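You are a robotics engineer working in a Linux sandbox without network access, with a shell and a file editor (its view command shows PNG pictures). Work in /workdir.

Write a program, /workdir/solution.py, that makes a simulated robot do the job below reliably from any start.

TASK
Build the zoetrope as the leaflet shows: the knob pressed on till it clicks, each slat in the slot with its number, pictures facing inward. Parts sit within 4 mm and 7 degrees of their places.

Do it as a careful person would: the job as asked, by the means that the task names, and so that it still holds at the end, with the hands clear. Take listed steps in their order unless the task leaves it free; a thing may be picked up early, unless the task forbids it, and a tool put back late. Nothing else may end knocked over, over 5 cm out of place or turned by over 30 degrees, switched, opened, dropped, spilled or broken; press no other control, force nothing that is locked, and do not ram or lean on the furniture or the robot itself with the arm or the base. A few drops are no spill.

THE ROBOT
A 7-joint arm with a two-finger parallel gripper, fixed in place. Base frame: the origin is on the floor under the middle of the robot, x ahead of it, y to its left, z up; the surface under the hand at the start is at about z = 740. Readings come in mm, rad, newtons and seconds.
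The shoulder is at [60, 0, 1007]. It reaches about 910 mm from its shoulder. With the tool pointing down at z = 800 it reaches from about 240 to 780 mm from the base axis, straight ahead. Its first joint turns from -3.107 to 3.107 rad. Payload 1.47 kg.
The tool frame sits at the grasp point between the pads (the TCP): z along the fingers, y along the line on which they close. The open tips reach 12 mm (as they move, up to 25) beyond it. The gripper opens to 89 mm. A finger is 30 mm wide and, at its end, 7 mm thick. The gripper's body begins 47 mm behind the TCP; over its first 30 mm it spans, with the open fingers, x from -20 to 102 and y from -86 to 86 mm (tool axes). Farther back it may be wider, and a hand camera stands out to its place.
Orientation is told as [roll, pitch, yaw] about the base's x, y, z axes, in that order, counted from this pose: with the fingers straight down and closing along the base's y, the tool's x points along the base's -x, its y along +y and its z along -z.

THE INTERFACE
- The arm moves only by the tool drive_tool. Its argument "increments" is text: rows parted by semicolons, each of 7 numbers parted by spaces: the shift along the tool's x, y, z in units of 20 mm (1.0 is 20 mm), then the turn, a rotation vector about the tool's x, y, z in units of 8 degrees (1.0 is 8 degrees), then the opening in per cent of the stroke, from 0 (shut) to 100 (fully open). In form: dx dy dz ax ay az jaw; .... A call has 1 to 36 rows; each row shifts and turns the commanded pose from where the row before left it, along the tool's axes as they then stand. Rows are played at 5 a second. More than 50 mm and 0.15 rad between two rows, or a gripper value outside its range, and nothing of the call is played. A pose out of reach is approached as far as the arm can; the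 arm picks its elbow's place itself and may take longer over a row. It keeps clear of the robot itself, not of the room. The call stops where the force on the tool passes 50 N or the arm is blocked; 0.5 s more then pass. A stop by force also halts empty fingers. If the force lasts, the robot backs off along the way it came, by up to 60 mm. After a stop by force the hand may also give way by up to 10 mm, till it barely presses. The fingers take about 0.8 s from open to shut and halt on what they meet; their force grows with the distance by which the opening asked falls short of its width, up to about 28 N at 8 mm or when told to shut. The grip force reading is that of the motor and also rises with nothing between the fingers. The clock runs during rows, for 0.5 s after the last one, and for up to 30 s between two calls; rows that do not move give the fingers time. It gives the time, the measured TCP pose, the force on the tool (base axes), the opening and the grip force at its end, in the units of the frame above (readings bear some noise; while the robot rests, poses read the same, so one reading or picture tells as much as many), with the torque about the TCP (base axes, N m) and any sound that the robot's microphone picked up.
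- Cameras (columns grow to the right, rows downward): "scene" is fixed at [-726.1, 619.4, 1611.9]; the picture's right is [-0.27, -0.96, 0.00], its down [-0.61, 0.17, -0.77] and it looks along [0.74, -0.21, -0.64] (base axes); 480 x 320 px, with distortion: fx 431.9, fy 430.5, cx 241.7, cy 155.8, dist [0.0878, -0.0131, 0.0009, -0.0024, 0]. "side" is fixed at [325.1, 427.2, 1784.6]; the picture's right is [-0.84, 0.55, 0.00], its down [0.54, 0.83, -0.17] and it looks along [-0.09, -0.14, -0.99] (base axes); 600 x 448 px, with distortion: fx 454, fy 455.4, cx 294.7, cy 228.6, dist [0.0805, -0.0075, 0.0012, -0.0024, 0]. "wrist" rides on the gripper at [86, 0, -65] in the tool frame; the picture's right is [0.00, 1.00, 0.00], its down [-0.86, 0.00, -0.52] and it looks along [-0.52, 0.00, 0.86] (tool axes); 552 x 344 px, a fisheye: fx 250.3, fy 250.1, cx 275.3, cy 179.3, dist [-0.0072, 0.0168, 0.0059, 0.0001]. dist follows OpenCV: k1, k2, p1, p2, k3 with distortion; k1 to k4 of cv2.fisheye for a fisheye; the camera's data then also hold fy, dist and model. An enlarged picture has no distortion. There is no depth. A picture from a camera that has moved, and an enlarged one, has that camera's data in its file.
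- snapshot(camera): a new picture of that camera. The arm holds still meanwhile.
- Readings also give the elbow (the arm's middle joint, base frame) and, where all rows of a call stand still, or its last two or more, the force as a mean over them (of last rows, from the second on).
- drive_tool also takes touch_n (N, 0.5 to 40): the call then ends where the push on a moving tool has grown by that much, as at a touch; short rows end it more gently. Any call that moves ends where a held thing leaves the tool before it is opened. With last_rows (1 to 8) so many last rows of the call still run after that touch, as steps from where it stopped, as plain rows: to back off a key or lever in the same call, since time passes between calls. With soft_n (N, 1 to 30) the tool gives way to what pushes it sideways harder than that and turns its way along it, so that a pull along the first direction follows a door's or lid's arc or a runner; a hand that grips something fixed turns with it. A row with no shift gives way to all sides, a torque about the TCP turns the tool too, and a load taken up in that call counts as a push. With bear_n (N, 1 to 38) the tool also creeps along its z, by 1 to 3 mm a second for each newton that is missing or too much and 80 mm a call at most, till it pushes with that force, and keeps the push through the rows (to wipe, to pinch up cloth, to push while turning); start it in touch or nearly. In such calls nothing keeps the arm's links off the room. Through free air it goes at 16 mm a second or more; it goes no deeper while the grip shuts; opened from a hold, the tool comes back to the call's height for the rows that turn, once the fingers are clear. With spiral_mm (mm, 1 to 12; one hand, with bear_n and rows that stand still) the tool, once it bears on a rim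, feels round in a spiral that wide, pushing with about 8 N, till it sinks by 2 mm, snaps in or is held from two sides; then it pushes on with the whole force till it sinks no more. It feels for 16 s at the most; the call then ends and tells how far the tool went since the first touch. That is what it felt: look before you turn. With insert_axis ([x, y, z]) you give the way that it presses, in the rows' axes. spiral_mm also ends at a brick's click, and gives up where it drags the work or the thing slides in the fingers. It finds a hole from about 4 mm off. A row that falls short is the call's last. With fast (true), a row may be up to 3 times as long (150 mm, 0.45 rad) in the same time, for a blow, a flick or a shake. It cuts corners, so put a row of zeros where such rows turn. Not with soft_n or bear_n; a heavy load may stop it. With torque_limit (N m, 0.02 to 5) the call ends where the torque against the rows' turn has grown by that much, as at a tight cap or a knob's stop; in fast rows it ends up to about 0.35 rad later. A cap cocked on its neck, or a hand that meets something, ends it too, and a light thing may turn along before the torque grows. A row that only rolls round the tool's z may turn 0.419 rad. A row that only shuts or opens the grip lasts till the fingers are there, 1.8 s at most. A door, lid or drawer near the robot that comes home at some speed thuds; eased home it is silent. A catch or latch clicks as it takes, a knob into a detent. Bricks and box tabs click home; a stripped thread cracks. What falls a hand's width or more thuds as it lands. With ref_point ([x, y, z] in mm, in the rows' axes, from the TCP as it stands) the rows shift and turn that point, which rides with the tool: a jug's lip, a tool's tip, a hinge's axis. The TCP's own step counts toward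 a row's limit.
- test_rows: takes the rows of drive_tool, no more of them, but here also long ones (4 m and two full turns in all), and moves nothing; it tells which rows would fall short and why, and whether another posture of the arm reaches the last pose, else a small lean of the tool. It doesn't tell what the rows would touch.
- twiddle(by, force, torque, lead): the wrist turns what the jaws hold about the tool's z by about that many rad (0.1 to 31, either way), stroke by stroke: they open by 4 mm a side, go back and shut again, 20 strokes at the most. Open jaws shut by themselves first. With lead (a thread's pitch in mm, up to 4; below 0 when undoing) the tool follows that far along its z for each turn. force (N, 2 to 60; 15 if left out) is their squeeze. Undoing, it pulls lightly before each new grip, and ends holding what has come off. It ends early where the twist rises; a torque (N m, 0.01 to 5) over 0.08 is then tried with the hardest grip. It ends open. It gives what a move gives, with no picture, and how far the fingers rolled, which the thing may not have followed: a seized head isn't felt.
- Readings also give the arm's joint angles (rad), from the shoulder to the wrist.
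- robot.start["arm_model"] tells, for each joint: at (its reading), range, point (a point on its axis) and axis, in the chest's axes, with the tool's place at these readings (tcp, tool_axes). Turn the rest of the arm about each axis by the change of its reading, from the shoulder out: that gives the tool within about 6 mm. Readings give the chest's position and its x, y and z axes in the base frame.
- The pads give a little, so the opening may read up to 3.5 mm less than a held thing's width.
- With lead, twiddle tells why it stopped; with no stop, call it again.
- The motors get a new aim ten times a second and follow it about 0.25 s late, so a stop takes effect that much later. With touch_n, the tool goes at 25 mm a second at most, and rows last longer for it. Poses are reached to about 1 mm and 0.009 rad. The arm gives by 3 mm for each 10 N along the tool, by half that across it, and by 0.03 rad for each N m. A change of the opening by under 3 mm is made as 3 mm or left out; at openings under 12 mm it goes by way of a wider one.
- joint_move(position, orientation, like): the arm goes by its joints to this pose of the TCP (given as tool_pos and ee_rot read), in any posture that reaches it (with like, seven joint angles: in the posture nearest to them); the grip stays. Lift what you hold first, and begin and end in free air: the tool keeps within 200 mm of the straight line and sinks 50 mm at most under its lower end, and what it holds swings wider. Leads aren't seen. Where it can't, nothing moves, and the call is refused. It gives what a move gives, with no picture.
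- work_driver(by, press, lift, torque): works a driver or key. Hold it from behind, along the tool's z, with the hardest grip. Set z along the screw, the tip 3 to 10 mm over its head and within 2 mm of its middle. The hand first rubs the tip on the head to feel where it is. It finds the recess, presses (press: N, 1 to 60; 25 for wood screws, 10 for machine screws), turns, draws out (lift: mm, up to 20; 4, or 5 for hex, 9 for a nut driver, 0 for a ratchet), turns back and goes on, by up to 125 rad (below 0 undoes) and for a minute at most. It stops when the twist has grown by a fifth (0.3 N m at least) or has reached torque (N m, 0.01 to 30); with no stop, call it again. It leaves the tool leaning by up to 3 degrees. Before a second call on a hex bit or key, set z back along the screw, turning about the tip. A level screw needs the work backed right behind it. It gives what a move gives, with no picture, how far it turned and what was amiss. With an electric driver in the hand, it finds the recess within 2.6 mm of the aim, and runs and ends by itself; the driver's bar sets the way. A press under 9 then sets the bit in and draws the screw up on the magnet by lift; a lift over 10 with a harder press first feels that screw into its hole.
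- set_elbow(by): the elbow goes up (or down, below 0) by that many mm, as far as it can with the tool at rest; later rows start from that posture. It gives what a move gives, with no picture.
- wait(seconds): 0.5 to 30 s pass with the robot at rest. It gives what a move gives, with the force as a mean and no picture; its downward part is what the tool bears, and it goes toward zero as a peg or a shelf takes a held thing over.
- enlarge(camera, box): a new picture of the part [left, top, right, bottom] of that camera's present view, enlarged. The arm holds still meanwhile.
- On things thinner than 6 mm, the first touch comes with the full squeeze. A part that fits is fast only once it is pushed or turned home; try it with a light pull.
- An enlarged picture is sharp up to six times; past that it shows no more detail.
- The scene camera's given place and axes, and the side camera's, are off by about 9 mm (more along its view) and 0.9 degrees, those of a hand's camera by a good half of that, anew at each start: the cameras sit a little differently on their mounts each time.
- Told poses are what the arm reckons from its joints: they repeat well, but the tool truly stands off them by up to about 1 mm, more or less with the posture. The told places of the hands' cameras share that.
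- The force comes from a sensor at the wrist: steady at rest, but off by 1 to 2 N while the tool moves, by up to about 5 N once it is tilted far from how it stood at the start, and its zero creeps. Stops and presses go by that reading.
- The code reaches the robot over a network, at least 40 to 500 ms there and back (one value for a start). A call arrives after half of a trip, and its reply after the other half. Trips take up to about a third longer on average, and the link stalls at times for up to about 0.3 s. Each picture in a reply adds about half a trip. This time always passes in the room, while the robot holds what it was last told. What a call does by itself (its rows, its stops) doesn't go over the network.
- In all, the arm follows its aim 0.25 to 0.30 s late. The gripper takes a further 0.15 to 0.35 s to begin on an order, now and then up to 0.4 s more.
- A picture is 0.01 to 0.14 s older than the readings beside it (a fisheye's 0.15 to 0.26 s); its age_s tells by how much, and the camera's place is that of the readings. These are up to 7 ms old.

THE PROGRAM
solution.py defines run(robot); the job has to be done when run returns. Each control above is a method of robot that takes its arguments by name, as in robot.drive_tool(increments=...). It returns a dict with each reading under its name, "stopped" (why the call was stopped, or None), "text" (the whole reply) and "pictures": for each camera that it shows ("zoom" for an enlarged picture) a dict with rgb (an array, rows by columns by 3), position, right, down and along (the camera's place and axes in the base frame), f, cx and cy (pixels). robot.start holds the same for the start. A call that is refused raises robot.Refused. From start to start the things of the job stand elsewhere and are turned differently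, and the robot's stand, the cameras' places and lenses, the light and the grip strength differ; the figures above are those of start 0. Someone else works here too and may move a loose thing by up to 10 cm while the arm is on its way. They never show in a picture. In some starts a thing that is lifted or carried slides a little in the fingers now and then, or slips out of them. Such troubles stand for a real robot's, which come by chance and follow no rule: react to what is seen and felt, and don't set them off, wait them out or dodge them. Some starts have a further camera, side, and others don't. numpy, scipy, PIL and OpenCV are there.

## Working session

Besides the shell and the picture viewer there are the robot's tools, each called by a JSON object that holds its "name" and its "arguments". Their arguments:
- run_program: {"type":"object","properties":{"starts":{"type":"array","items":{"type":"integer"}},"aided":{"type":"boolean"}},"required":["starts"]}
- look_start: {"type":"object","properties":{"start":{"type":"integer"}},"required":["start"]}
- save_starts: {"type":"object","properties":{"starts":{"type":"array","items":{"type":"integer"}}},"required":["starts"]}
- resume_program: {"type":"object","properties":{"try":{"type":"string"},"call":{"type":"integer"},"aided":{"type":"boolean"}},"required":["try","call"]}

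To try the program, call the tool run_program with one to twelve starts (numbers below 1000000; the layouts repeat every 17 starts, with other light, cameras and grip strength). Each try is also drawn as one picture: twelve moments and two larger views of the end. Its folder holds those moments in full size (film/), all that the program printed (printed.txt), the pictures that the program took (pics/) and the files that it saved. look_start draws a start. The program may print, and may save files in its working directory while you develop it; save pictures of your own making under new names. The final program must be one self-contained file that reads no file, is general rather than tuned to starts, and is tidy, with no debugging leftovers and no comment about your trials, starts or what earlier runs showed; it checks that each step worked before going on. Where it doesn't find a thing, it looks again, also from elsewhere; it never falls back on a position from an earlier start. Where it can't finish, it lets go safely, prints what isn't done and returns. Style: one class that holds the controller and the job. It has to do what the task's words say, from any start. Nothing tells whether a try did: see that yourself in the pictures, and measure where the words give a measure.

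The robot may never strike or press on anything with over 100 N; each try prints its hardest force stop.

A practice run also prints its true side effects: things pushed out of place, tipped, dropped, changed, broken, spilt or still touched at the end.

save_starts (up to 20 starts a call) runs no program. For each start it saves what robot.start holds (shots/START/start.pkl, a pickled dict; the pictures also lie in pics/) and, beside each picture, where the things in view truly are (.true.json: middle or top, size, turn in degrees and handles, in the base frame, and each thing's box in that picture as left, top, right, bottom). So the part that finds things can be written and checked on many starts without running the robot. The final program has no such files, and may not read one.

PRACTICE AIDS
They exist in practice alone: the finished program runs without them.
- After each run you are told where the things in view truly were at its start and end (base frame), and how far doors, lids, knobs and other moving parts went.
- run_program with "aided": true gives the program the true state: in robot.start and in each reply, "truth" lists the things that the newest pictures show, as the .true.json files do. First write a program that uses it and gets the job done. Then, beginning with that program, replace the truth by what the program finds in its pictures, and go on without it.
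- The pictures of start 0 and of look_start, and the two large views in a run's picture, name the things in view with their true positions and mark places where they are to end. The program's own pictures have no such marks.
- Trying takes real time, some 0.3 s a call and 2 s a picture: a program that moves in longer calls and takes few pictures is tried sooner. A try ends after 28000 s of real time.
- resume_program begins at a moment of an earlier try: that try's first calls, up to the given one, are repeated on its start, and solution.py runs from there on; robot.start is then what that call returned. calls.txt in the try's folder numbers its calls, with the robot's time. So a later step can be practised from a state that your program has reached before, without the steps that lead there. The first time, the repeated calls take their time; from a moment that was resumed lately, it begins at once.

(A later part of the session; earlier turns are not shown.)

{"name": "run_program", "arguments": {"starts": [34,36,21,39,33,37,23,24,30,31,43,46]}}

```text
start 34: the program ran to its end; ended at 1449 s after 609 calls; force stops 0; side effects: none; picture: runs/019_start34/film.png
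truly, at the start (base frame, mm): thrust collar middle [76.0, 506.0, 754.0], turned 0.0 degrees; ball bearing middle [208.0, 403.0, 753.0], turned -73.0 degrees; hub weight middle [-71.0, 535.0, 754.0], turned -45.0 degrees; spacer sleeve middle [33.0, 410.0, 748.0], turned 94.0 degrees; slotted turntable middle [141.0, 629.0, 763.0], turned -45.0 degrees; picture slat one middle [424.0, 269.0, 789.0], turned -45.0 degrees; picture slat two middle [547.0, 302.0, 789.0], turned -45.0 degrees; picture slat three middle [300.0, 237.0, 789.0], turned -45.0 degrees; picture slat four middle [514.0, 179.0, 789.0], turned -45.0 degrees; picture slat five middle [391.0, 146.0, 789.0], turned -45.0 degrees; picture slat six middle [456.0, 392.0, 789.0], turned -45.0 degrees; picture slat seven middle [592.0, 257.0, 789.0], turned -45.0 degrees; picture slat eight middle [436.0, 101.0, 789.0], turned -45.0 degrees; picture slat nine middle [378.0, 315.0, 789.0], turned -45.0 degrees; picture slat ten middle [346.0, 192.0, 789.0], turned -45.0 degrees; picture slat eleven middle [501.0, 347.0, 789.0], turned -45.0 degrees
truly, at the end (base frame, mm): thrust collar middle [310.0, 452.0, 788.0], turned -18.0 degrees; ball bearing middle [310.0, 452.0, 797.0], turned -63.0 degrees; hub weight middle [310.0, 453.0, 836.0], turned 98.0 degrees; spacer sleeve middle [310.0, 453.0, 848.0], turned 146.0 degrees; slotted turntable middle [310.0, 453.0, 816.0], turned 40.0 degrees; picture slat one middle [254.0, 521.0, 847.0], turned 40.0 degrees; picture slat two middle [296.0, 540.0, 847.0], turned 10.0 degrees; picture slat three middle [339.0, 529.0, 847.0], turned -20.0 degrees; picture slat four middle [373.0, 505.0, 847.0], turned -50.0 degrees; picture slat five middle [398.0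, 467.0, 847.0], turned -80.0 degrees; picture slat six middle [387.0, 425.0, 847.0], turned -110.0 degrees; picture slat seven middle [364.0, 388.0, 847.0], turned -141.0 degrees; picture slat eight middle [324.0, 372.0, 847.0], turned -170.0 degrees; picture slat nine middle [279.0, 370.0, 847.0], turned 160.0 degrees; picture slat ten middle [243.0, 397.0, 847.0], turned 130.0 degrees; picture slat eleven middle [230.0, 440.0, 847.0], turned 100.0 degrees
The zoetrope is built.
FINISHED real 4003 s

start 36: the program ran to its end; ended at 1527 s after 657 calls; force stops 0; side effects: none; picture: runs/019_start36/film.png
truly, at the start (base frame, mm): thrust collar middle [334.0, 535.0, 754.0], turned 60.0 degrees; ball bearing middle [248.0, 373.0, 753.0], turned -120.0 degrees; hub weight middle [57.0, 600.0, 754.0], turned 9.0 degrees; spacer sleeve middle [163.0, 522.0, 756.0], turned 169.0 degrees; slotted turntable middle [216.0, 756.0, 763.0], turned 42.0 degrees; picture slat one middle [529.0, 304.0, 789.0], turned -45.0 degrees; picture slat two middle [652.0, 337.0, 789.0], turned -45.0 degrees; picture slat three middle [406.0, 272.0, 789.0], turned -45.0 degrees; picture slat four middle [620.0, 214.0, 789.0], turned -45.0 degrees; picture slat five middle [497.0, 181.0, 789.0], turned -45.0 degrees; picture slat six middle [562.0, 427.0, 789.0], turned -45.0 degrees; picture slat seven middle [697.0, 292.0, 789.0], turned -45.0 degrees; picture slat eight middle [542.0, 136.0, 789.0], turned -45.0 degrees; picture slat nine middle [484.0, 350.0, 789.0], turned -45.0 degrees; picture slat ten middle [451.0, 227.0, 789.0], turned -45.0 degrees; picture slat eleven middle [607.0, 382.0, 789.0], turned -45.0 degrees
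truly, at the end (base frame, mm): thrust collar middle [417.0, 488.0, 788.0], turned 35.0 degrees; ball bearing middle [417.0, 488.0, 797.0], turned -107.0 degrees; hub weight middle [417.0, 488.0, 836.0], turned 160.0 degrees; spacer sleeve middle [417.0, 488.0, 848.0], turned -16.0 degrees; slotted turntable middle [417.0, 488.0, 816.0], turned 42.0 degrees; picture slat one middle [358.0, 554.0, 847.0], turned 42.0 degrees; picture slat two middle [398.0, 575.0, 847.0], turned 12.0 degrees; picture slat three middle [442.0, 566.0, 847.0], turned -18.0 degrees; picture slat four middle [482.0, 548.0, 847.0], turned -48.0 degrees; picture slat five middle [503.0, 507.0, 847.0], turned -78.0 degrees; picture slat six middle [495.0, 464.0, 847.0], turned -108.0 degrees; picture slat seven middle [477.0, 423.0, 847.0], turned -138.0 degrees; picture slat eight middle [435.0, 409.0, 847.0], turned -168.0 degrees; picture slat nine middle [392.0, 411.0, 847.0], turned 162.0 degrees; picture slat ten middle [354.0, 432.0, 847.0], turned 132.0 degrees; picture slat eleven middle [337.0, 471.0, 847.0], turned 102.0 degrees
The zoetrope is built.
FINISHED real 4224 s

start 21: the program ran to its end; ended at 402 s after 184 calls; force stops 0; side effects: none; picture: runs/019_start21/film.png
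truly, at the start (base frame, mm): thrust collar middle [103.0, 355.0, 751.0], turned 126.0 degrees; ball bearing middle [62.0, 391.0, 749.0], turned -55.0 degrees; hub weight middle [-59.0, 622.0, 754.0], turned 21.0 degrees; spacer sleeve middle [182.0, 448.0, 756.0], turned -154.0 degrees; slotted turntable middle [106.0, 665.0, 763.0], turned -45.0 degrees; picture slat one middle [388.0, 305.0, 789.0], turned -45.0 degrees; picture slat two middle [511.0, 337.0, 789.0], turned -45.0 degrees; picture slat three middle [265.0, 272.0, 789.0], turned -45.0 degrees; picture slat four middle [479.0, 214.0, 789.0], turned -45.0 degrees; picture slat five middle [356.0, 182.0, 789.0], turned -45.0 degrees; picture slat six middle [421.0, 428.0, 789.0], turned -45.0 degrees; picture slat seven middle [556.0, 292.0, 789.0], turned -45.0 degrees; picture slat eight middle [401.0, 136.0, 789.0], turned -45.0 degrees; picture slat nine middle [343.0, 350.0, 789.0], turned -45.0 degrees; picture slat ten middle [310.0, 227.0, 789.0], turned -45.0 degrees; picture slat eleven middle [466.0, 382.0, 789.0], turned -45.0 degrees
truly, at the end (base frame, mm): thrust collar middle [276.0, 488.0, 788.0], turned 116.0 degrees; ball bearing middle [276.0, 487.0, 797.0], turned -82.0 degrees; hub weight middle [-59.0, 622.0, 754.0], turned 21.0 degrees; spacer sleeve middle [144.0, 398.0, 756.0], turned -170.0 degrees; slotted turntable middle [216.0, 589.0, 773.0], turned -128.0 degrees; picture slat one middle [388.0, 305.0, 789.0], turned -45.0 degrees; picture slat two middle [511.0, 337.0, 789.0], turned -45.0 degrees; picture slat three middle [265.0, 272.0, 789.0], turned -45.0 degrees; picture slat four middle [479.0, 214.0, 789.0], turned -45.0 degrees; picture slat five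 middle [356.0, 182.0, 789.0], turned -45.0 degrees; picture slat six middle [421.0, 428.0, 789.0], turned -45.0 degrees; picture slat seven middle [556.0, 292.0, 789.0], turned -45.0 degrees; picture slat eight middle [401.0, 136.0, 789.0], turned -45.0 degrees; picture slat nine middle [343.0, 350.0, 789.0], turned -45.0 degrees; picture slat ten middle [310.0, 227.0, 789.0], turned -45.0 degrees; picture slat eleven middle [466.0, 382.0, 789.0], turned -45.0 degrees
Stopped: the turntable could not be taken
Not done: turntable, weight, sleeve, knob, slat 1, slat 2, slat 3, slat 4, slat 5, slat 6, slat 12, slat 11, slat 10, slat 9, slat 8, slat 7
FINISHED real 1064 s

start 39: the program ran to its end; ended at 1351 s after 624 calls; force stops 0; side effects: none; picture: runs/019_start39/film.png
truly, at the start (base frame, mm): thrust collar middle [216.0, 470.0, 754.0], turned 66.0 degrees; ball bearing middle [475.0, 629.0, 753.0], turned 10.0 degrees; hub weight middle [37.0, 648.0, 754.0], turned 64.0 degrees; spacer sleeve middle [321.0, 585.0, 756.0], turned 64.0 degrees; slotted turntable middle [243.0, 713.0, 763.0], turned 128.0 degrees; picture slat one middle [529.0, 375.0, 789.0], turned -45.0 degrees; picture slat two middle [652.0, 408.0, 789.0], turned -45.0 degrees; picture slat three middle [406.0, 342.0, 789.0], turned -45.0 degrees; picture slat four middle [620.0, 285.0, 789.0], turned -45.0 degrees; picture slat five middle [497.0, 252.0, 789.0], turned -45.0 degrees; picture slat six middle [562.0, 498.0, 789.0], turned -45.0 degrees; picture slat seven middle [697.0, 362.0, 789.0], turned -45.0 degrees; picture slat eight middle [542.0, 207.0, 789.0], turned -45.0 degrees; picture slat nine middle [484.0, 420.0, 789.0], turned -45.0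 degrees; picture slat ten middle [451.0, 297.0, 789.0], turned -45.0 degrees; picture slat eleven middle [607.0, 453.0, 789.0], turned -45.0 degrees
truly, at the end (base frame, mm): ball bearing middle [414.0, 555.0, 797.0], turned 12.0 degrees; hub weight middle [414.0, 555.0, 836.0], turned 162.0 degrees; spacer sleeve middle [414.0, 555.0, 848.0], turned -152.0 degrees; slotted turntable middle [414.0, 555.0, 816.0], turned 8.0 degrees; picture slat one middle [401.0, 636.0, 847.0], turned 8.0 degrees; picture slat two middle [446.0, 637.0, 847.0], turned -22.0 degrees; picture slat three middle [483.0, 609.0, 847.0], turned -52.0 degrees; picture slat four middle [587.0, 323.0, 761.0], turned -33.0 degrees; picture slat five middle [496.0, 523.0, 847.0], turned -112.0 degrees; picture slat six middle [540.0, 507.0, 762.0], turned 130.0 degrees; picture slat seven middle [606.0, 371.0, 755.0], turned -102.0 degrees; picture slat eight middle [381.0, 473.0, 847.0], turned 158.0 degrees; picture slat nine middle [349.0, 504.0, 847.0], turned 128.0 degrees; picture slat ten middle [333.0, 543.0, 847.0], turned 98.0 degrees; picture slat eleven middle [332.0, 588.0, 847.0], turned 68.0 degrees; picture slat twelve middle [359.0, 624.0, 847.0], turned 38.0 degrees
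Left for later: the arm cannot get to a pose that it needs
Left for later: slat 6 lies where the fingers cannot take it
Left for later: slat 7 lies where the fingers cannot take it
Stopped: slat 10 is not in sight
Not done: slat 4, slat 6, slat 12, slat 10, slat 7
FINISHED real 3603 s

start 33: the program ran to its end; ended at 359 s after 178 calls; force stops 0; side effects: none; picture: runs/019_start33/film.png
truly, at the start (base frame, mm): thrust collar middle [44.0, 414.0, 751.0], turned 107.0 degrees; ball bearing middle [8.0, 446.0, 750.0], turned 73.0 degrees; hub weight middle [-66.0, 614.0, 754.0], turned -128.0 degrees; spacer sleeve middle [163.0, 428.0, 756.0], turned -78.0 degrees; slotted turntable middle [106.0, 665.0, 763.0], turned -45.0 degrees; picture slat one middle [388.0, 305.0, 789.0], turned -45.0 degrees; picture slat two middle [511.0, 337.0, 789.0], turned -45.0 degrees; picture slat three middle [265.0, 272.0, 789.0], turned -45.0 degrees; picture slat four middle [479.0, 214.0, 789.0], turned -45.0 degrees; picture slat five middle [356.0, 182.0, 789.0], turned -45.0 degrees; picture slat six middle [421.0, 428.0, 789.0], turned -45.0 degrees; picture slat seven middle [556.0, 292.0, 789.0], turned -45.0 degrees; picture slat eight middle [401.0, 136.0, 789.0], turned -45.0 degrees; picture slat nine middle [343.0, 350.0, 789.0], turned -45.0 degrees; picture slat ten middle [310.0, 227.0, 789.0], turned -45.0 degrees; picture slat eleven middle [466.0, 382.0, 789.0], turned -45.0 degrees
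truly, at the end (base frame, mm): thrust collar middle [276.0, 488.0, 788.0], turned 84.0 degrees; ball bearing middle [276.0, 488.0, 797.0], turned 36.0 degrees; hub weight middle [-66.0, 614.0, 754.0], turned -128.0 degrees; spacer sleeve middle [163.0, 428.0, 756.0], turned -78.0 degrees; slotted turntable middle [208.0, 587.0, 773.0], turned -95.0 degrees; picture slat one middle [388.0, 305.0, 789.0], turned -45.0 degrees; picture slat two middle [511.0, 337.0, 789.0], turned -45.0 degrees; picture slat three middle [265.0, 272.0, 789.0], turned -45.0 degrees; picture slat four middle [479.0, 214.0, 789.0], turned -45.0 degrees; picture slat five middle [356.0, 182.0, 789.0], turned -45.0 degrees; picture slat six middle [421.0, 428.0, 789.0], turned -45.0 degrees; picture slat seven middle [556.0, 292.0, 789.0], turned -45.0 degrees; picture slat eight middle [401.0, 136.0, 789.0], turned -45.0 degrees; picture slat nine middle [343.0, 350.0, 789.0], turned -45.0 degrees; picture slat ten middle [310.0, 227.0, 789.0], turned -45.0 degrees; picture slat eleven middle [466.0, 383.0, 789.0], turned -45.0 degrees
Stopped: the turntable could not be taken
Not done: turntable, weight, sleeve, knob, slat 1, slat 2, slat 3, slat 4, slat 5, slat 6, slat 12, slat 11, slat 10, slat 9, slat 8, slat 7
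FINISHED real 965 s

start 37: the program ran to its end; ended at 1561 s after 689 calls; force stops 0; side effects: none; picture: runs/019_start37/film.png
truly, at the start (base frame, mm): thrust collar middle [400.0, 623.0, 754.0], turned 7.0 degrees; ball bearing middle [170.0, 488.0, 753.0], turned 42.0 degrees; hub weight middle [103.0, 526.0, 754.0], turned -16.0 degrees; spacer sleeve middle [240.0, 383.0, 756.0], turned -13.0 degrees; slotted turntable middle [235.0, 662.0, 763.0], turned 148.0 degrees; picture slat one middle [529.0, 304.0, 789.0], turned -45.0 degrees; picture slat two middle [652.0, 337.0, 789.0], turned -45.0 degrees; picture slat three middle [406.0, 272.0, 789.0], turned -45.0 degrees; picture slat four middle [620.0, 214.0, 789.0], turned -45.0 degrees; picture slat five middle [497.0, 181.0, 789.0], turned -45.0 degrees; picture slat six middle [562.0, 427.0, 789.0], turned -45.0 degrees; picture slat seven middle [697.0, 292.0, 789.0], turned -45.0 degrees; picture slat eight middle [542.0, 136.0, 789.0], turned -45.0 degrees; picture slat nine middle [484.0, 350.0, 789.0], turned -45.0 degrees; picture slat ten middle [451.0, 227.0, 789.0], turned -45.0 degrees; picture slat eleven middle [607.0, 382.0, 789.0], turned -45.0 degrees
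truly, at the end (base frame, mm): thrust collar middle [417.0, 489.0, 788.0], turned -30.0 degrees; ball bearing middle [417.0, 489.0, 797.0], turned -30.0 degrees; hub weight middle [417.0, 489.0, 836.0], turned 136.0 degrees; spacer sleeve middle [417.0, 489.0, 848.0], turned 168.0 degrees; slotted turntable middle [417.0, 489.0, 816.0], turned 40.0 degrees; picture slat one middle [365.0, 552.0, 847.0], turned 40.0 degrees; picture slat two middle [403.0, 576.0, 847.0], turned 10.0 degrees; picture slat three middle [447.0, 572.0, 847.0], turned -20.0 degrees; picture slat four middle [480.0, 541.0, 847.0], turned -50.0 degrees; picture slat five middle [504.0, 503.0, 847.0], turned -80.0 degrees; picture slat six middle [494.0, 461.0, 847.0], turned -110.0 degrees; picture slat seven middle [472.0, 423.0, 847.0], turned -141.0 degrees; picture slat eight middle [431.0, 408.0, 847.0], turned -170.0 degrees; picture slat nine middle [386.0, 406.0, 847.0], turned 160.0 degrees; picture slat ten middle [349.0, 433.0, 847.0], turned 130.0 degrees; picture slat eleven middle [330.0, 474.0, 847.0], turned 100.0 degrees
The zoetrope is built.
FINISHED real 4521 s

start 23: the program ran to its end; ended at 652 s after 236 calls; force stops 0; side effects: none; picture: runs/019_start23/film.png
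truly, at the start (base frame, mm): thrust collar middle [348.0, 554.0, 754.0], turned 157.0 degrees; ball bearing middle [250.0, 489.0, 753.0], turned 29.0 degrees; hub weight middle [124.0, 562.0, 754.0], turned -45.0 degrees; spacer sleeve middle [302.0, 598.0, 756.0], turned 4.0 degrees; slotted turntable middle [204.0, 670.0, 763.0], turned 45.0 degrees; picture slat one middle [530.0, 305.0, 789.0], turned -45.0 degrees; picture slat two middle [653.0, 337.0, 789.0], turned -45.0 degrees; picture slat three middle [407.0, 272.0, 789.0], turned -45.0 degrees; picture slat four middle [620.0, 214.0, 789.0], turned -45.0 degrees; picture slat five middle [497.0, 182.0, 789.0], turned -45.0 degrees; picture slat six middle [562.0, 428.0, 789.0], turned -45.0 degrees; picture slat seven middle [698.0, 292.0, 789.0], turned -45.0 degrees; picture slat eight middle [542.0, 136.0, 789.0], turned -45.0 degrees; picture slat nine middle [484.0, 350.0, 789.0], turned -45.0 degrees; picture slat ten middle [452.0, 227.0, 789.0], turned -45.0 degrees; picture slat eleven middle [607.0, 382.0, 789.0], turned -45.0 degrees
truly, at the end (base frame, mm): thrust collar middle [417.0, 488.0, 788.0], turned 142.0 degrees; ball bearing middle [417.0, 488.0, 798.0], turned 14.0 degrees; hub weight middle [418.0, 488.0, 837.0], turned -75.0 degrees; spacer sleeve middle [417.0, 488.0, 849.0], turned 0.0 degrees; slotted turntable middle [417.0, 488.0, 817.0], turned -135.0 degrees; picture slat one middle [530.0, 305.0, 789.0], turned -45.0 degrees; picture slat two middle [653.0, 337.0, 789.0], turned -45.0 degrees; picture slat three middle [407.0, 272.0, 789.0], turned -45.0 degrees; picture slat four middle [620.0, 214.0, 789.0], turned -45.0 degrees; picture slat five middle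 [497.0, 182.0, 789.0], turned -45.0 degrees; picture slat six middle [562.0, 428.0, 789.0], turned -45.0 degrees; picture slat seven middle [698.0, 292.0, 789.0], turned -45.0 degrees; picture slat eight middle [542.0, 136.0, 789.0], turned -45.0 degrees; picture slat nine middle [484.0, 350.0, 789.0], turned -45.0 degrees; picture slat ten middle [452.0, 227.0, 789.0], turned -45.0 degrees; picture slat eleven middle [607.0, 383.0, 789.0], turned -45.0 degrees
Stopped: the knob could not be taken
Not done: knob, slat 1, slat 2, slat 3, slat 4, slat 5, slat 6, slat 12, slat 11, slat 10, slat 9, slat 8, slat 7
FINISHED real 1630 s

start 24: the program ran to its end; ended at 439 s after 196 calls; force stops 0; side effects: none; picture: runs/019_start24/film.png
truly, at the start (base frame, mm): thrust collar middle [296.0, 443.0, 754.0], turned -100.0 degrees; ball bearing middle [233.0, 377.0, 753.0], turned -144.0 degrees; hub weight middle [94.0, 397.0, 754.0], turned 91.0 degrees; spacer sleeve middle [308.0, 493.0, 756.0], turned 152.0 degrees; slotted turntable middle [204.0, 588.0, 763.0], turned -135.0 degrees; picture slat one middle [494.0, 198.0, 789.0], turned -45.0 degrees; picture slat two middle [617.0, 231.0, 789.0], turned -45.0 degrees; picture slat three middle [371.0, 166.0, 789.0], turned -45.0 degrees; picture slat four middle [584.0, 108.0, 789.0], turned -45.0 degrees; picture slat five middle [461.0, 75.0, 789.0], turned -45.0 degrees; picture slat six middle [526.0, 321.0, 789.0], turned -45.0 degrees; picture slat seven middle [662.0, 186.0, 789.0], turned -45.0 degrees; picture slat eight middle [507.0, 30.0, 789.0], turned -45.0 degrees; picture slat nine middle [449.0, 243.0, 789.0], turned -45.0 degrees; picture slat ten middle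 [416.0, 120.0, 789.0], turned -45.0 degrees; picture slat eleven middle [572.0, 276.0, 789.0], turned -45.0 degrees
truly, at the end (base frame, mm): thrust collar middle [382.0, 382.0, 788.0], turned -112.0 degrees; ball bearing middle [382.0, 382.0, 798.0], turned -157.0 degrees; hub weight middle [462.0, 361.0, 823.0], turned 87.0 degrees; spacer sleeve middle [308.0, 493.0, 756.0], turned 152.0 degrees; slotted turntable middle [382.0, 382.0, 817.0], turned -151.0 degrees; picture slat one middle [494.0, 199.0, 789.0], turned -45.0 degrees; picture slat two middle [617.0, 231.0, 789.0], turned -45.0 degrees; picture slat three middle [371.0, 166.0, 789.0], turned -45.0 degrees; picture slat four middle [585.0, 108.0, 789.0], turned -45.0 degrees; picture slat five middle [462.0, 76.0, 789.0], turned -45.0 degrees; picture slat six middle [527.0, 322.0, 789.0], turned -45.0 degrees; picture slat seven middle [663.0, 186.0, 789.0], turned -45.0 degrees; picture slat eight middle [507.0, 30.0, 789.0], turned -45.0 degrees; picture slat nine middle [449.0, 244.0, 789.0], turned -45.0 degrees; picture slat ten middle [416.0, 121.0, 789.0], turned -45.0 degrees; picture slat eleven middle [572.0, 276.0, 789.0], turned -45.0 degrees
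Stopped: the weight could not be taken
Not done: weight, sleeve, knob, slat 1, slat 2, slat 3, slat 4, slat 5, slat 6, slat 12, slat 11, slat 10, slat 9, slat 8, slat 7
FINISHED real 1151 s

start 30: the program ran to its end; ended at 1691 s after 679 calls; force stops 0; side effects: none; picture: runs/019_start30/film.png
truly, at the start (base frame, mm): thrust collar middle [198.0, 358.0, 754.0], turned -121.0 degrees; ball bearing middle [404.0, 559.0, 753.0], turned 178.0 degrees; hub weight middle [88.0, 460.0, 754.0], turned 111.0 degrees; spacer sleeve middle [163.0, 486.0, 756.0], turned -130.0 degrees; slotted turntable middle [144.0, 687.0, 763.0], turned 154.0 degrees; picture slat one middle [494.0, 269.0, 789.0], turned -45.0 degrees; picture slat two middle [617.0, 301.0, 789.0], turned -45.0 degrees; picture slat three middle [371.0, 236.0, 789.0], turned -45.0 degrees; picture slat four middle [584.0, 178.0, 789.0], turned -45.0 degrees; picture slat five middle [461.0, 146.0, 789.0], turned -45.0 degrees; picture slat six middle [526.0, 392.0, 789.0], turned -45.0 degrees; picture slat seven middle [662.0, 256.0, 789.0], turned -45.0 degrees; picture slat eight middle [507.0, 101.0, 789.0], turned -45.0 degrees; picture slat nine middle [449.0, 314.0, 789.0], turned -45.0 degrees; picture slat ten middle [416.0, 191.0, 789.0], turned -45.0 degrees; picture slat eleven middle [572.0, 347.0, 789.0], turned -45.0 degrees
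truly, at the end (base frame, mm): thrust collar middle [383.0, 453.0, 788.0], turned -131.0 degrees; ball bearing middle [382.0, 453.0, 797.0], turned 163.0 degrees; hub weight middle [382.0, 453.0, 836.0], turned -85.0 degrees; slotted turntable middle [382.0, 453.0, 816.0], turned 43.0 degrees; picture slat one middle [322.0, 518.0, 847.0], turned 43.0 degrees; picture slat two middle [363.0, 539.0, 847.0], turned 13.0 degrees; picture slat three middle [408.0, 538.0, 847.0], turned -17.0 degrees; picture slat four middle [446.0, 514.0, 847.0], turned -47.0 degrees; picture slat five middle [468.0, 474.0, 847.0], turned -77.0 degrees; picture slat six middle [461.0, 430.0, 847.0], turned -107.0 degrees; picture slat seven middle [443.0, 389.0, 847.0], turned -137.0 degrees; picture slat eight middle [402.0, 372.0, 847.0], turned -167.0 degrees; picture slat nine middle [358.0, 375.0, 847.0], turned 163.0 degrees; picture slat ten middle [321.0, 395.0, 847.0], turned 133.0 degrees; picture slat eleven middle [297.0, 433.0, 847.0], turned 103.0 degrees; picture slat twelve middle [298.0, 478.0, 847.0], turned 73.0 degrees
The zoetrope is built.
FINISHED real 4437 s

start 31: the program ran to its end; ended at 1396 s after 670 calls; force stops 0; side effects: none; picture: runs/019_start31/film.png
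truly, at the start (base frame, mm): thrust collar middle [132.0, 463.0, 754.0], turned 121.0 degrees; ball bearing middle [214.0, 581.0, 753.0], turned -3.0 degrees; hub weight middle [-16.0, 607.0, 754.0], turned 113.0 degrees; spacer sleeve middle [63.0, 477.0, 756.0], turned -132.0 degrees; slotted turntable middle [141.0, 700.0, 763.0], turned -45.0 degrees; picture slat one middle [424.0, 340.0, 789.0], turned -45.0 degrees; picture slat two middle [547.0, 373.0, 789.0], turned -45.0 degrees; picture slat three middle [300.0, 308.0, 789.0], turned -45.0 degrees; picture slat four middle [514.0, 250.0, 789.0], turned -45.0 degrees; picture slat five middle [391.0, 217.0, 789.0], turned -45.0 degrees; picture slat six middle [456.0, 463.0, 789.0], turned -45.0 degrees; picture slat seven middle [592.0, 327.0, 789.0], turned -45.0 degrees; picture slat eight middle [436.0, 172.0, 789.0], turned -45.0 degrees; picture slat nine middle [378.0, 385.0, 789.0], turned -45.0 degrees; picture slat ten middle [346.0, 262.0, 789.0], turned -45.0 degrees; picture slat eleven middle [501.0, 418.0, 789.0], turned -45.0 degrees
truly, at the end (base frame, mm): thrust collar middle [309.0, 522.0, 788.0], turned 121.0 degrees; ball bearing middle [310.0, 522.0, 797.0], turned 16.0 degrees; hub weight middle [309.0, 522.0, 836.0], turned -135.0 degrees; spacer sleeve middle [309.0, 522.0, 848.0], turned 15.0 degrees; slotted turntable middle [309.0, 522.0, 816.0], turned 40.0 degrees; picture slat one middle [256.0, 585.0, 847.0], turned 40.0 degrees; picture slat two middle [293.0, 609.0, 847.0], turned 10.0 degrees; picture slat three middle [337.0, 599.0, 847.0], turned -20.0 degrees; picture slat four middle [376.0, 579.0, 847.0], turned -50.0 degrees; picture slat five middle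 [390.0, 537.0, 847.0], turned -80.0 degrees; picture slat six middle [386.0, 494.0, 847.0], turned -110.0 degrees; picture slat seven middle [363.0, 457.0, 847.0], turned -140.0 degrees; picture slat eight middle [324.0, 435.0, 847.0], turned -170.0 degrees; picture slat nine middle [281.0, 446.0, 847.0], turned 160.0 degrees; picture slat ten middle [242.0, 466.0, 847.0], turned 130.0 degrees; picture slat eleven middle [229.0, 508.0, 847.0], turned 100.0 degrees
The zoetrope is built.
FINISHED real 4427 s

start 43: the program ran to its end; ended at 418 s after 193 calls; force stops 0; side effects: none; picture: runs/019_start43/film.png
truly, at the start (base frame, mm): thrust collar middle [280.0, 447.0, 754.0], turned 9.0 degrees; ball bearing middle [255.0, 370.0, 753.0], turned -147.0 degrees; hub weight middle [121.0, 514.0, 754.0], turned -83.0 degrees; spacer sleeve middle [342.0, 387.0, 756.0], turned -11.0 degrees; slotted turntable middle [224.0, 637.0, 763.0], turned -139.0 degrees; picture slat one middle [600.0, 234.0, 789.0], turned -45.0 degrees; picture slat two middle [723.0, 266.0, 789.0], turned -45.0 degrees; picture slat three middle [477.0, 201.0, 789.0], turned -45.0 degrees; picture slat four middle [690.0, 143.0, 789.0], turned -45.0 degrees; picture slat five middle [567.0, 111.0, 789.0], turned -45.0 degrees; picture slat six middle [632.0, 357.0, 789.0], turned -45.0 degrees; picture slat seven middle [768.0, 221.0, 789.0], turned -45.0 degrees; picture slat eight middle [613.0, 65.0, 789.0], turned -45.0 degrees; picture slat nine middle [555.0, 279.0, 789.0], turned -45.0 degrees; picture slat ten middle [522.0, 156.0, 789.0], turned -45.0 degrees; picture slat eleven middle [678.0, 311.0, 789.0], turned -45.0 degrees
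truly, at the end (base frame, mm): thrust collar middle [488.0, 418.0, 788.0], turned -12.0 degrees; ball bearing middle [488.0, 417.0, 797.0], turned -168.0 degrees; hub weight middle [488.0, 417.0, 836.0], turned -115.0 degrees; spacer sleeve middle [488.0, 417.0, 848.0], turned -12.0 degrees; slotted turntable middle [488.0, 417.0, 816.0], turned -150.0 degrees; picture slat one middle [600.0, 234.0, 789.0], turned -45.0 degrees; picture slat two middle [723.0, 267.0, 789.0], turned -45.0 degrees; picture slat three middle [477.0, 201.0, 789.0], turned -45.0 degrees; picture slat four middle [691.0, 144.0, 789.0], turned -45.0 degrees; picture slat five middle [568.0, 111.0, 789.0], turned -45.0 degrees; picture slat six middle [633.0, 357.0, 789.0], turned -45.0 degrees; picture slat seven middle [769.0, 221.0, 789.0], turned -45.0 degrees; picture slat eight middle [613.0, 66.0, 789.0], turned -45.0 degrees; picture slat nine middle [555.0, 279.0, 789.0], turned -45.0 degrees; picture slat ten middle [523.0, 156.0, 789.0], turned -45.0 degrees; picture slat eleven middle [678.0, 312.0, 789.0], turned -45.0 degrees
Stopped: no way to take the knob
Not done: knob, slat 1, slat 2, slat 3, slat 4, slat 5, slat 6, slat 12, slat 11, slat 10, slat 9, slat 8, slat 7
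FINISHED real 1166 s

start 46: the program ran to its end; ended at 1612 s after 733 calls; force stops 0; side effects: none; picture: runs/019_start46/film.png
truly, at the start (base frame, mm): thrust collar middle [302.0, 129.0, 754.0], turned -85.0 degrees; ball bearing middle [550.0, 142.0, 753.0], turned -24.0 degrees; hub weight middle [318.0, 402.0, 754.0], turned -179.0 degrees; spacer sleeve middle [354.0, 127.0, 756.0], turned -113.0 degrees; slotted turntable middle [495.0, 295.0, 763.0], turned -90.0 degrees; picture slat one middle [440.0, -159.0, 789.0], turned -90.0 degrees; picture slat two middle [550.0, -223.0, 789.0], turned -90.0 degrees; picture slat three middle [330.0, -95.0, 789.0], turned -90.0 degrees; picture slat four middle [440.0, -287.0, 789.0], turned -90.0 degrees; picture slat five middle [330.0, -223.0, 789.0], turned -90.0 degrees; picture slat six middle [550.0, -95.0, 789.0], turned -90.0 degrees; picture slat seven middle [550.0, -287.0, 789.0], turned -90.0 degrees; picture slat eight middle [330.0, -287.0, 789.0], turned -90.0 degrees; picture slat nine middle [440.0, -95.0, 789.0], turned -90.0 degrees; picture slat ten middle [330.0, -159.0, 789.0], turned -90.0 degrees; picture slat eleven middle [550.0, -159.0, 789.0], turned -90.0 degrees
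truly, at the end (base frame, mm): thrust collar middle [490.0, 50.0, 788.0], turned -118.0 degrees; ball bearing middle [490.0, 50.0, 797.0], turned -28.0 degrees; hub weight middle [490.0, 51.0, 836.0], turned -53.0 degrees; spacer sleeve middle [491.0, 50.0, 848.0], turned 69.0 degrees; slotted turntable middle [491.0, 50.0, 816.0], turned -6.0 degrees; picture slat one middle [499.0, 138.0, 847.0], turned -6.0 degrees; picture slat two middle [542.0, 122.0, 847.0], turned -36.0 degrees; picture slat three middle [571.0, 86.0, 847.0], turned -66.0 degrees; picture slat four middle [578.0, 42.0, 847.0], turned -96.0 degrees; picture slat five middle [557.0, 3.0, 847.0], turned -126.0 degrees; picture slat six middle [525.0, -24.0, 847.0], turned -156.0 degrees; picture slat seven middle [483.0, -34.0, 847.0], turned 174.0 degrees; picture slat eight middle [443.0, -16.0, 847.0], turned 144.0 degrees; picture slat nine middle [416.0, 17.0, 847.0], turned 114.0 degrees; picture slat ten middle [409.0, 59.0, 847.0], turned 84.0 degrees; picture slat eleven middle [419.0, 102.0, 847.0], turned 54.0 degrees
The zoetrope is built.
FINISHED real 4568 s
```

```bash
cd /workdir; wc -l src/*.py; cat nt.sh; cat build.sh
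```

```text
   732 src/a_head.py
   123 src/b_arm.py
   257 src/c_class.py
   927 src/d_job.py
    17 src/x_collect.py
    34 src/x_drop.py
    16 src/x_exp.py
     2 src/x_full.py
    25 src/x_resc.py
    22 src/x_trouble.py
     2 src/y_state.py
    34 src/z_dev.py
  2191 total
#!/bin/bash
# nt.sh RUN [grep -v pattern]
for d in runs/$1*; do echo "== $d"; grep -Ev "${2:-slat face|^\[[0-9]+\] (loose|part|grasp)}" $d/notes.txt | cut -c1-${3:-170}; done
#!/bin/bash
cd /workdir; cat src/a_head.py src/b_arm.py src/c_class.py $(ls src/d_*.py 2>/dev/null) > lib.py; cat lib.py src/z_dev.py $([ -n "$2" ] && echo src/y_state.py) src/$1.py > solution.py; python3 -m py_compile solution.py
```

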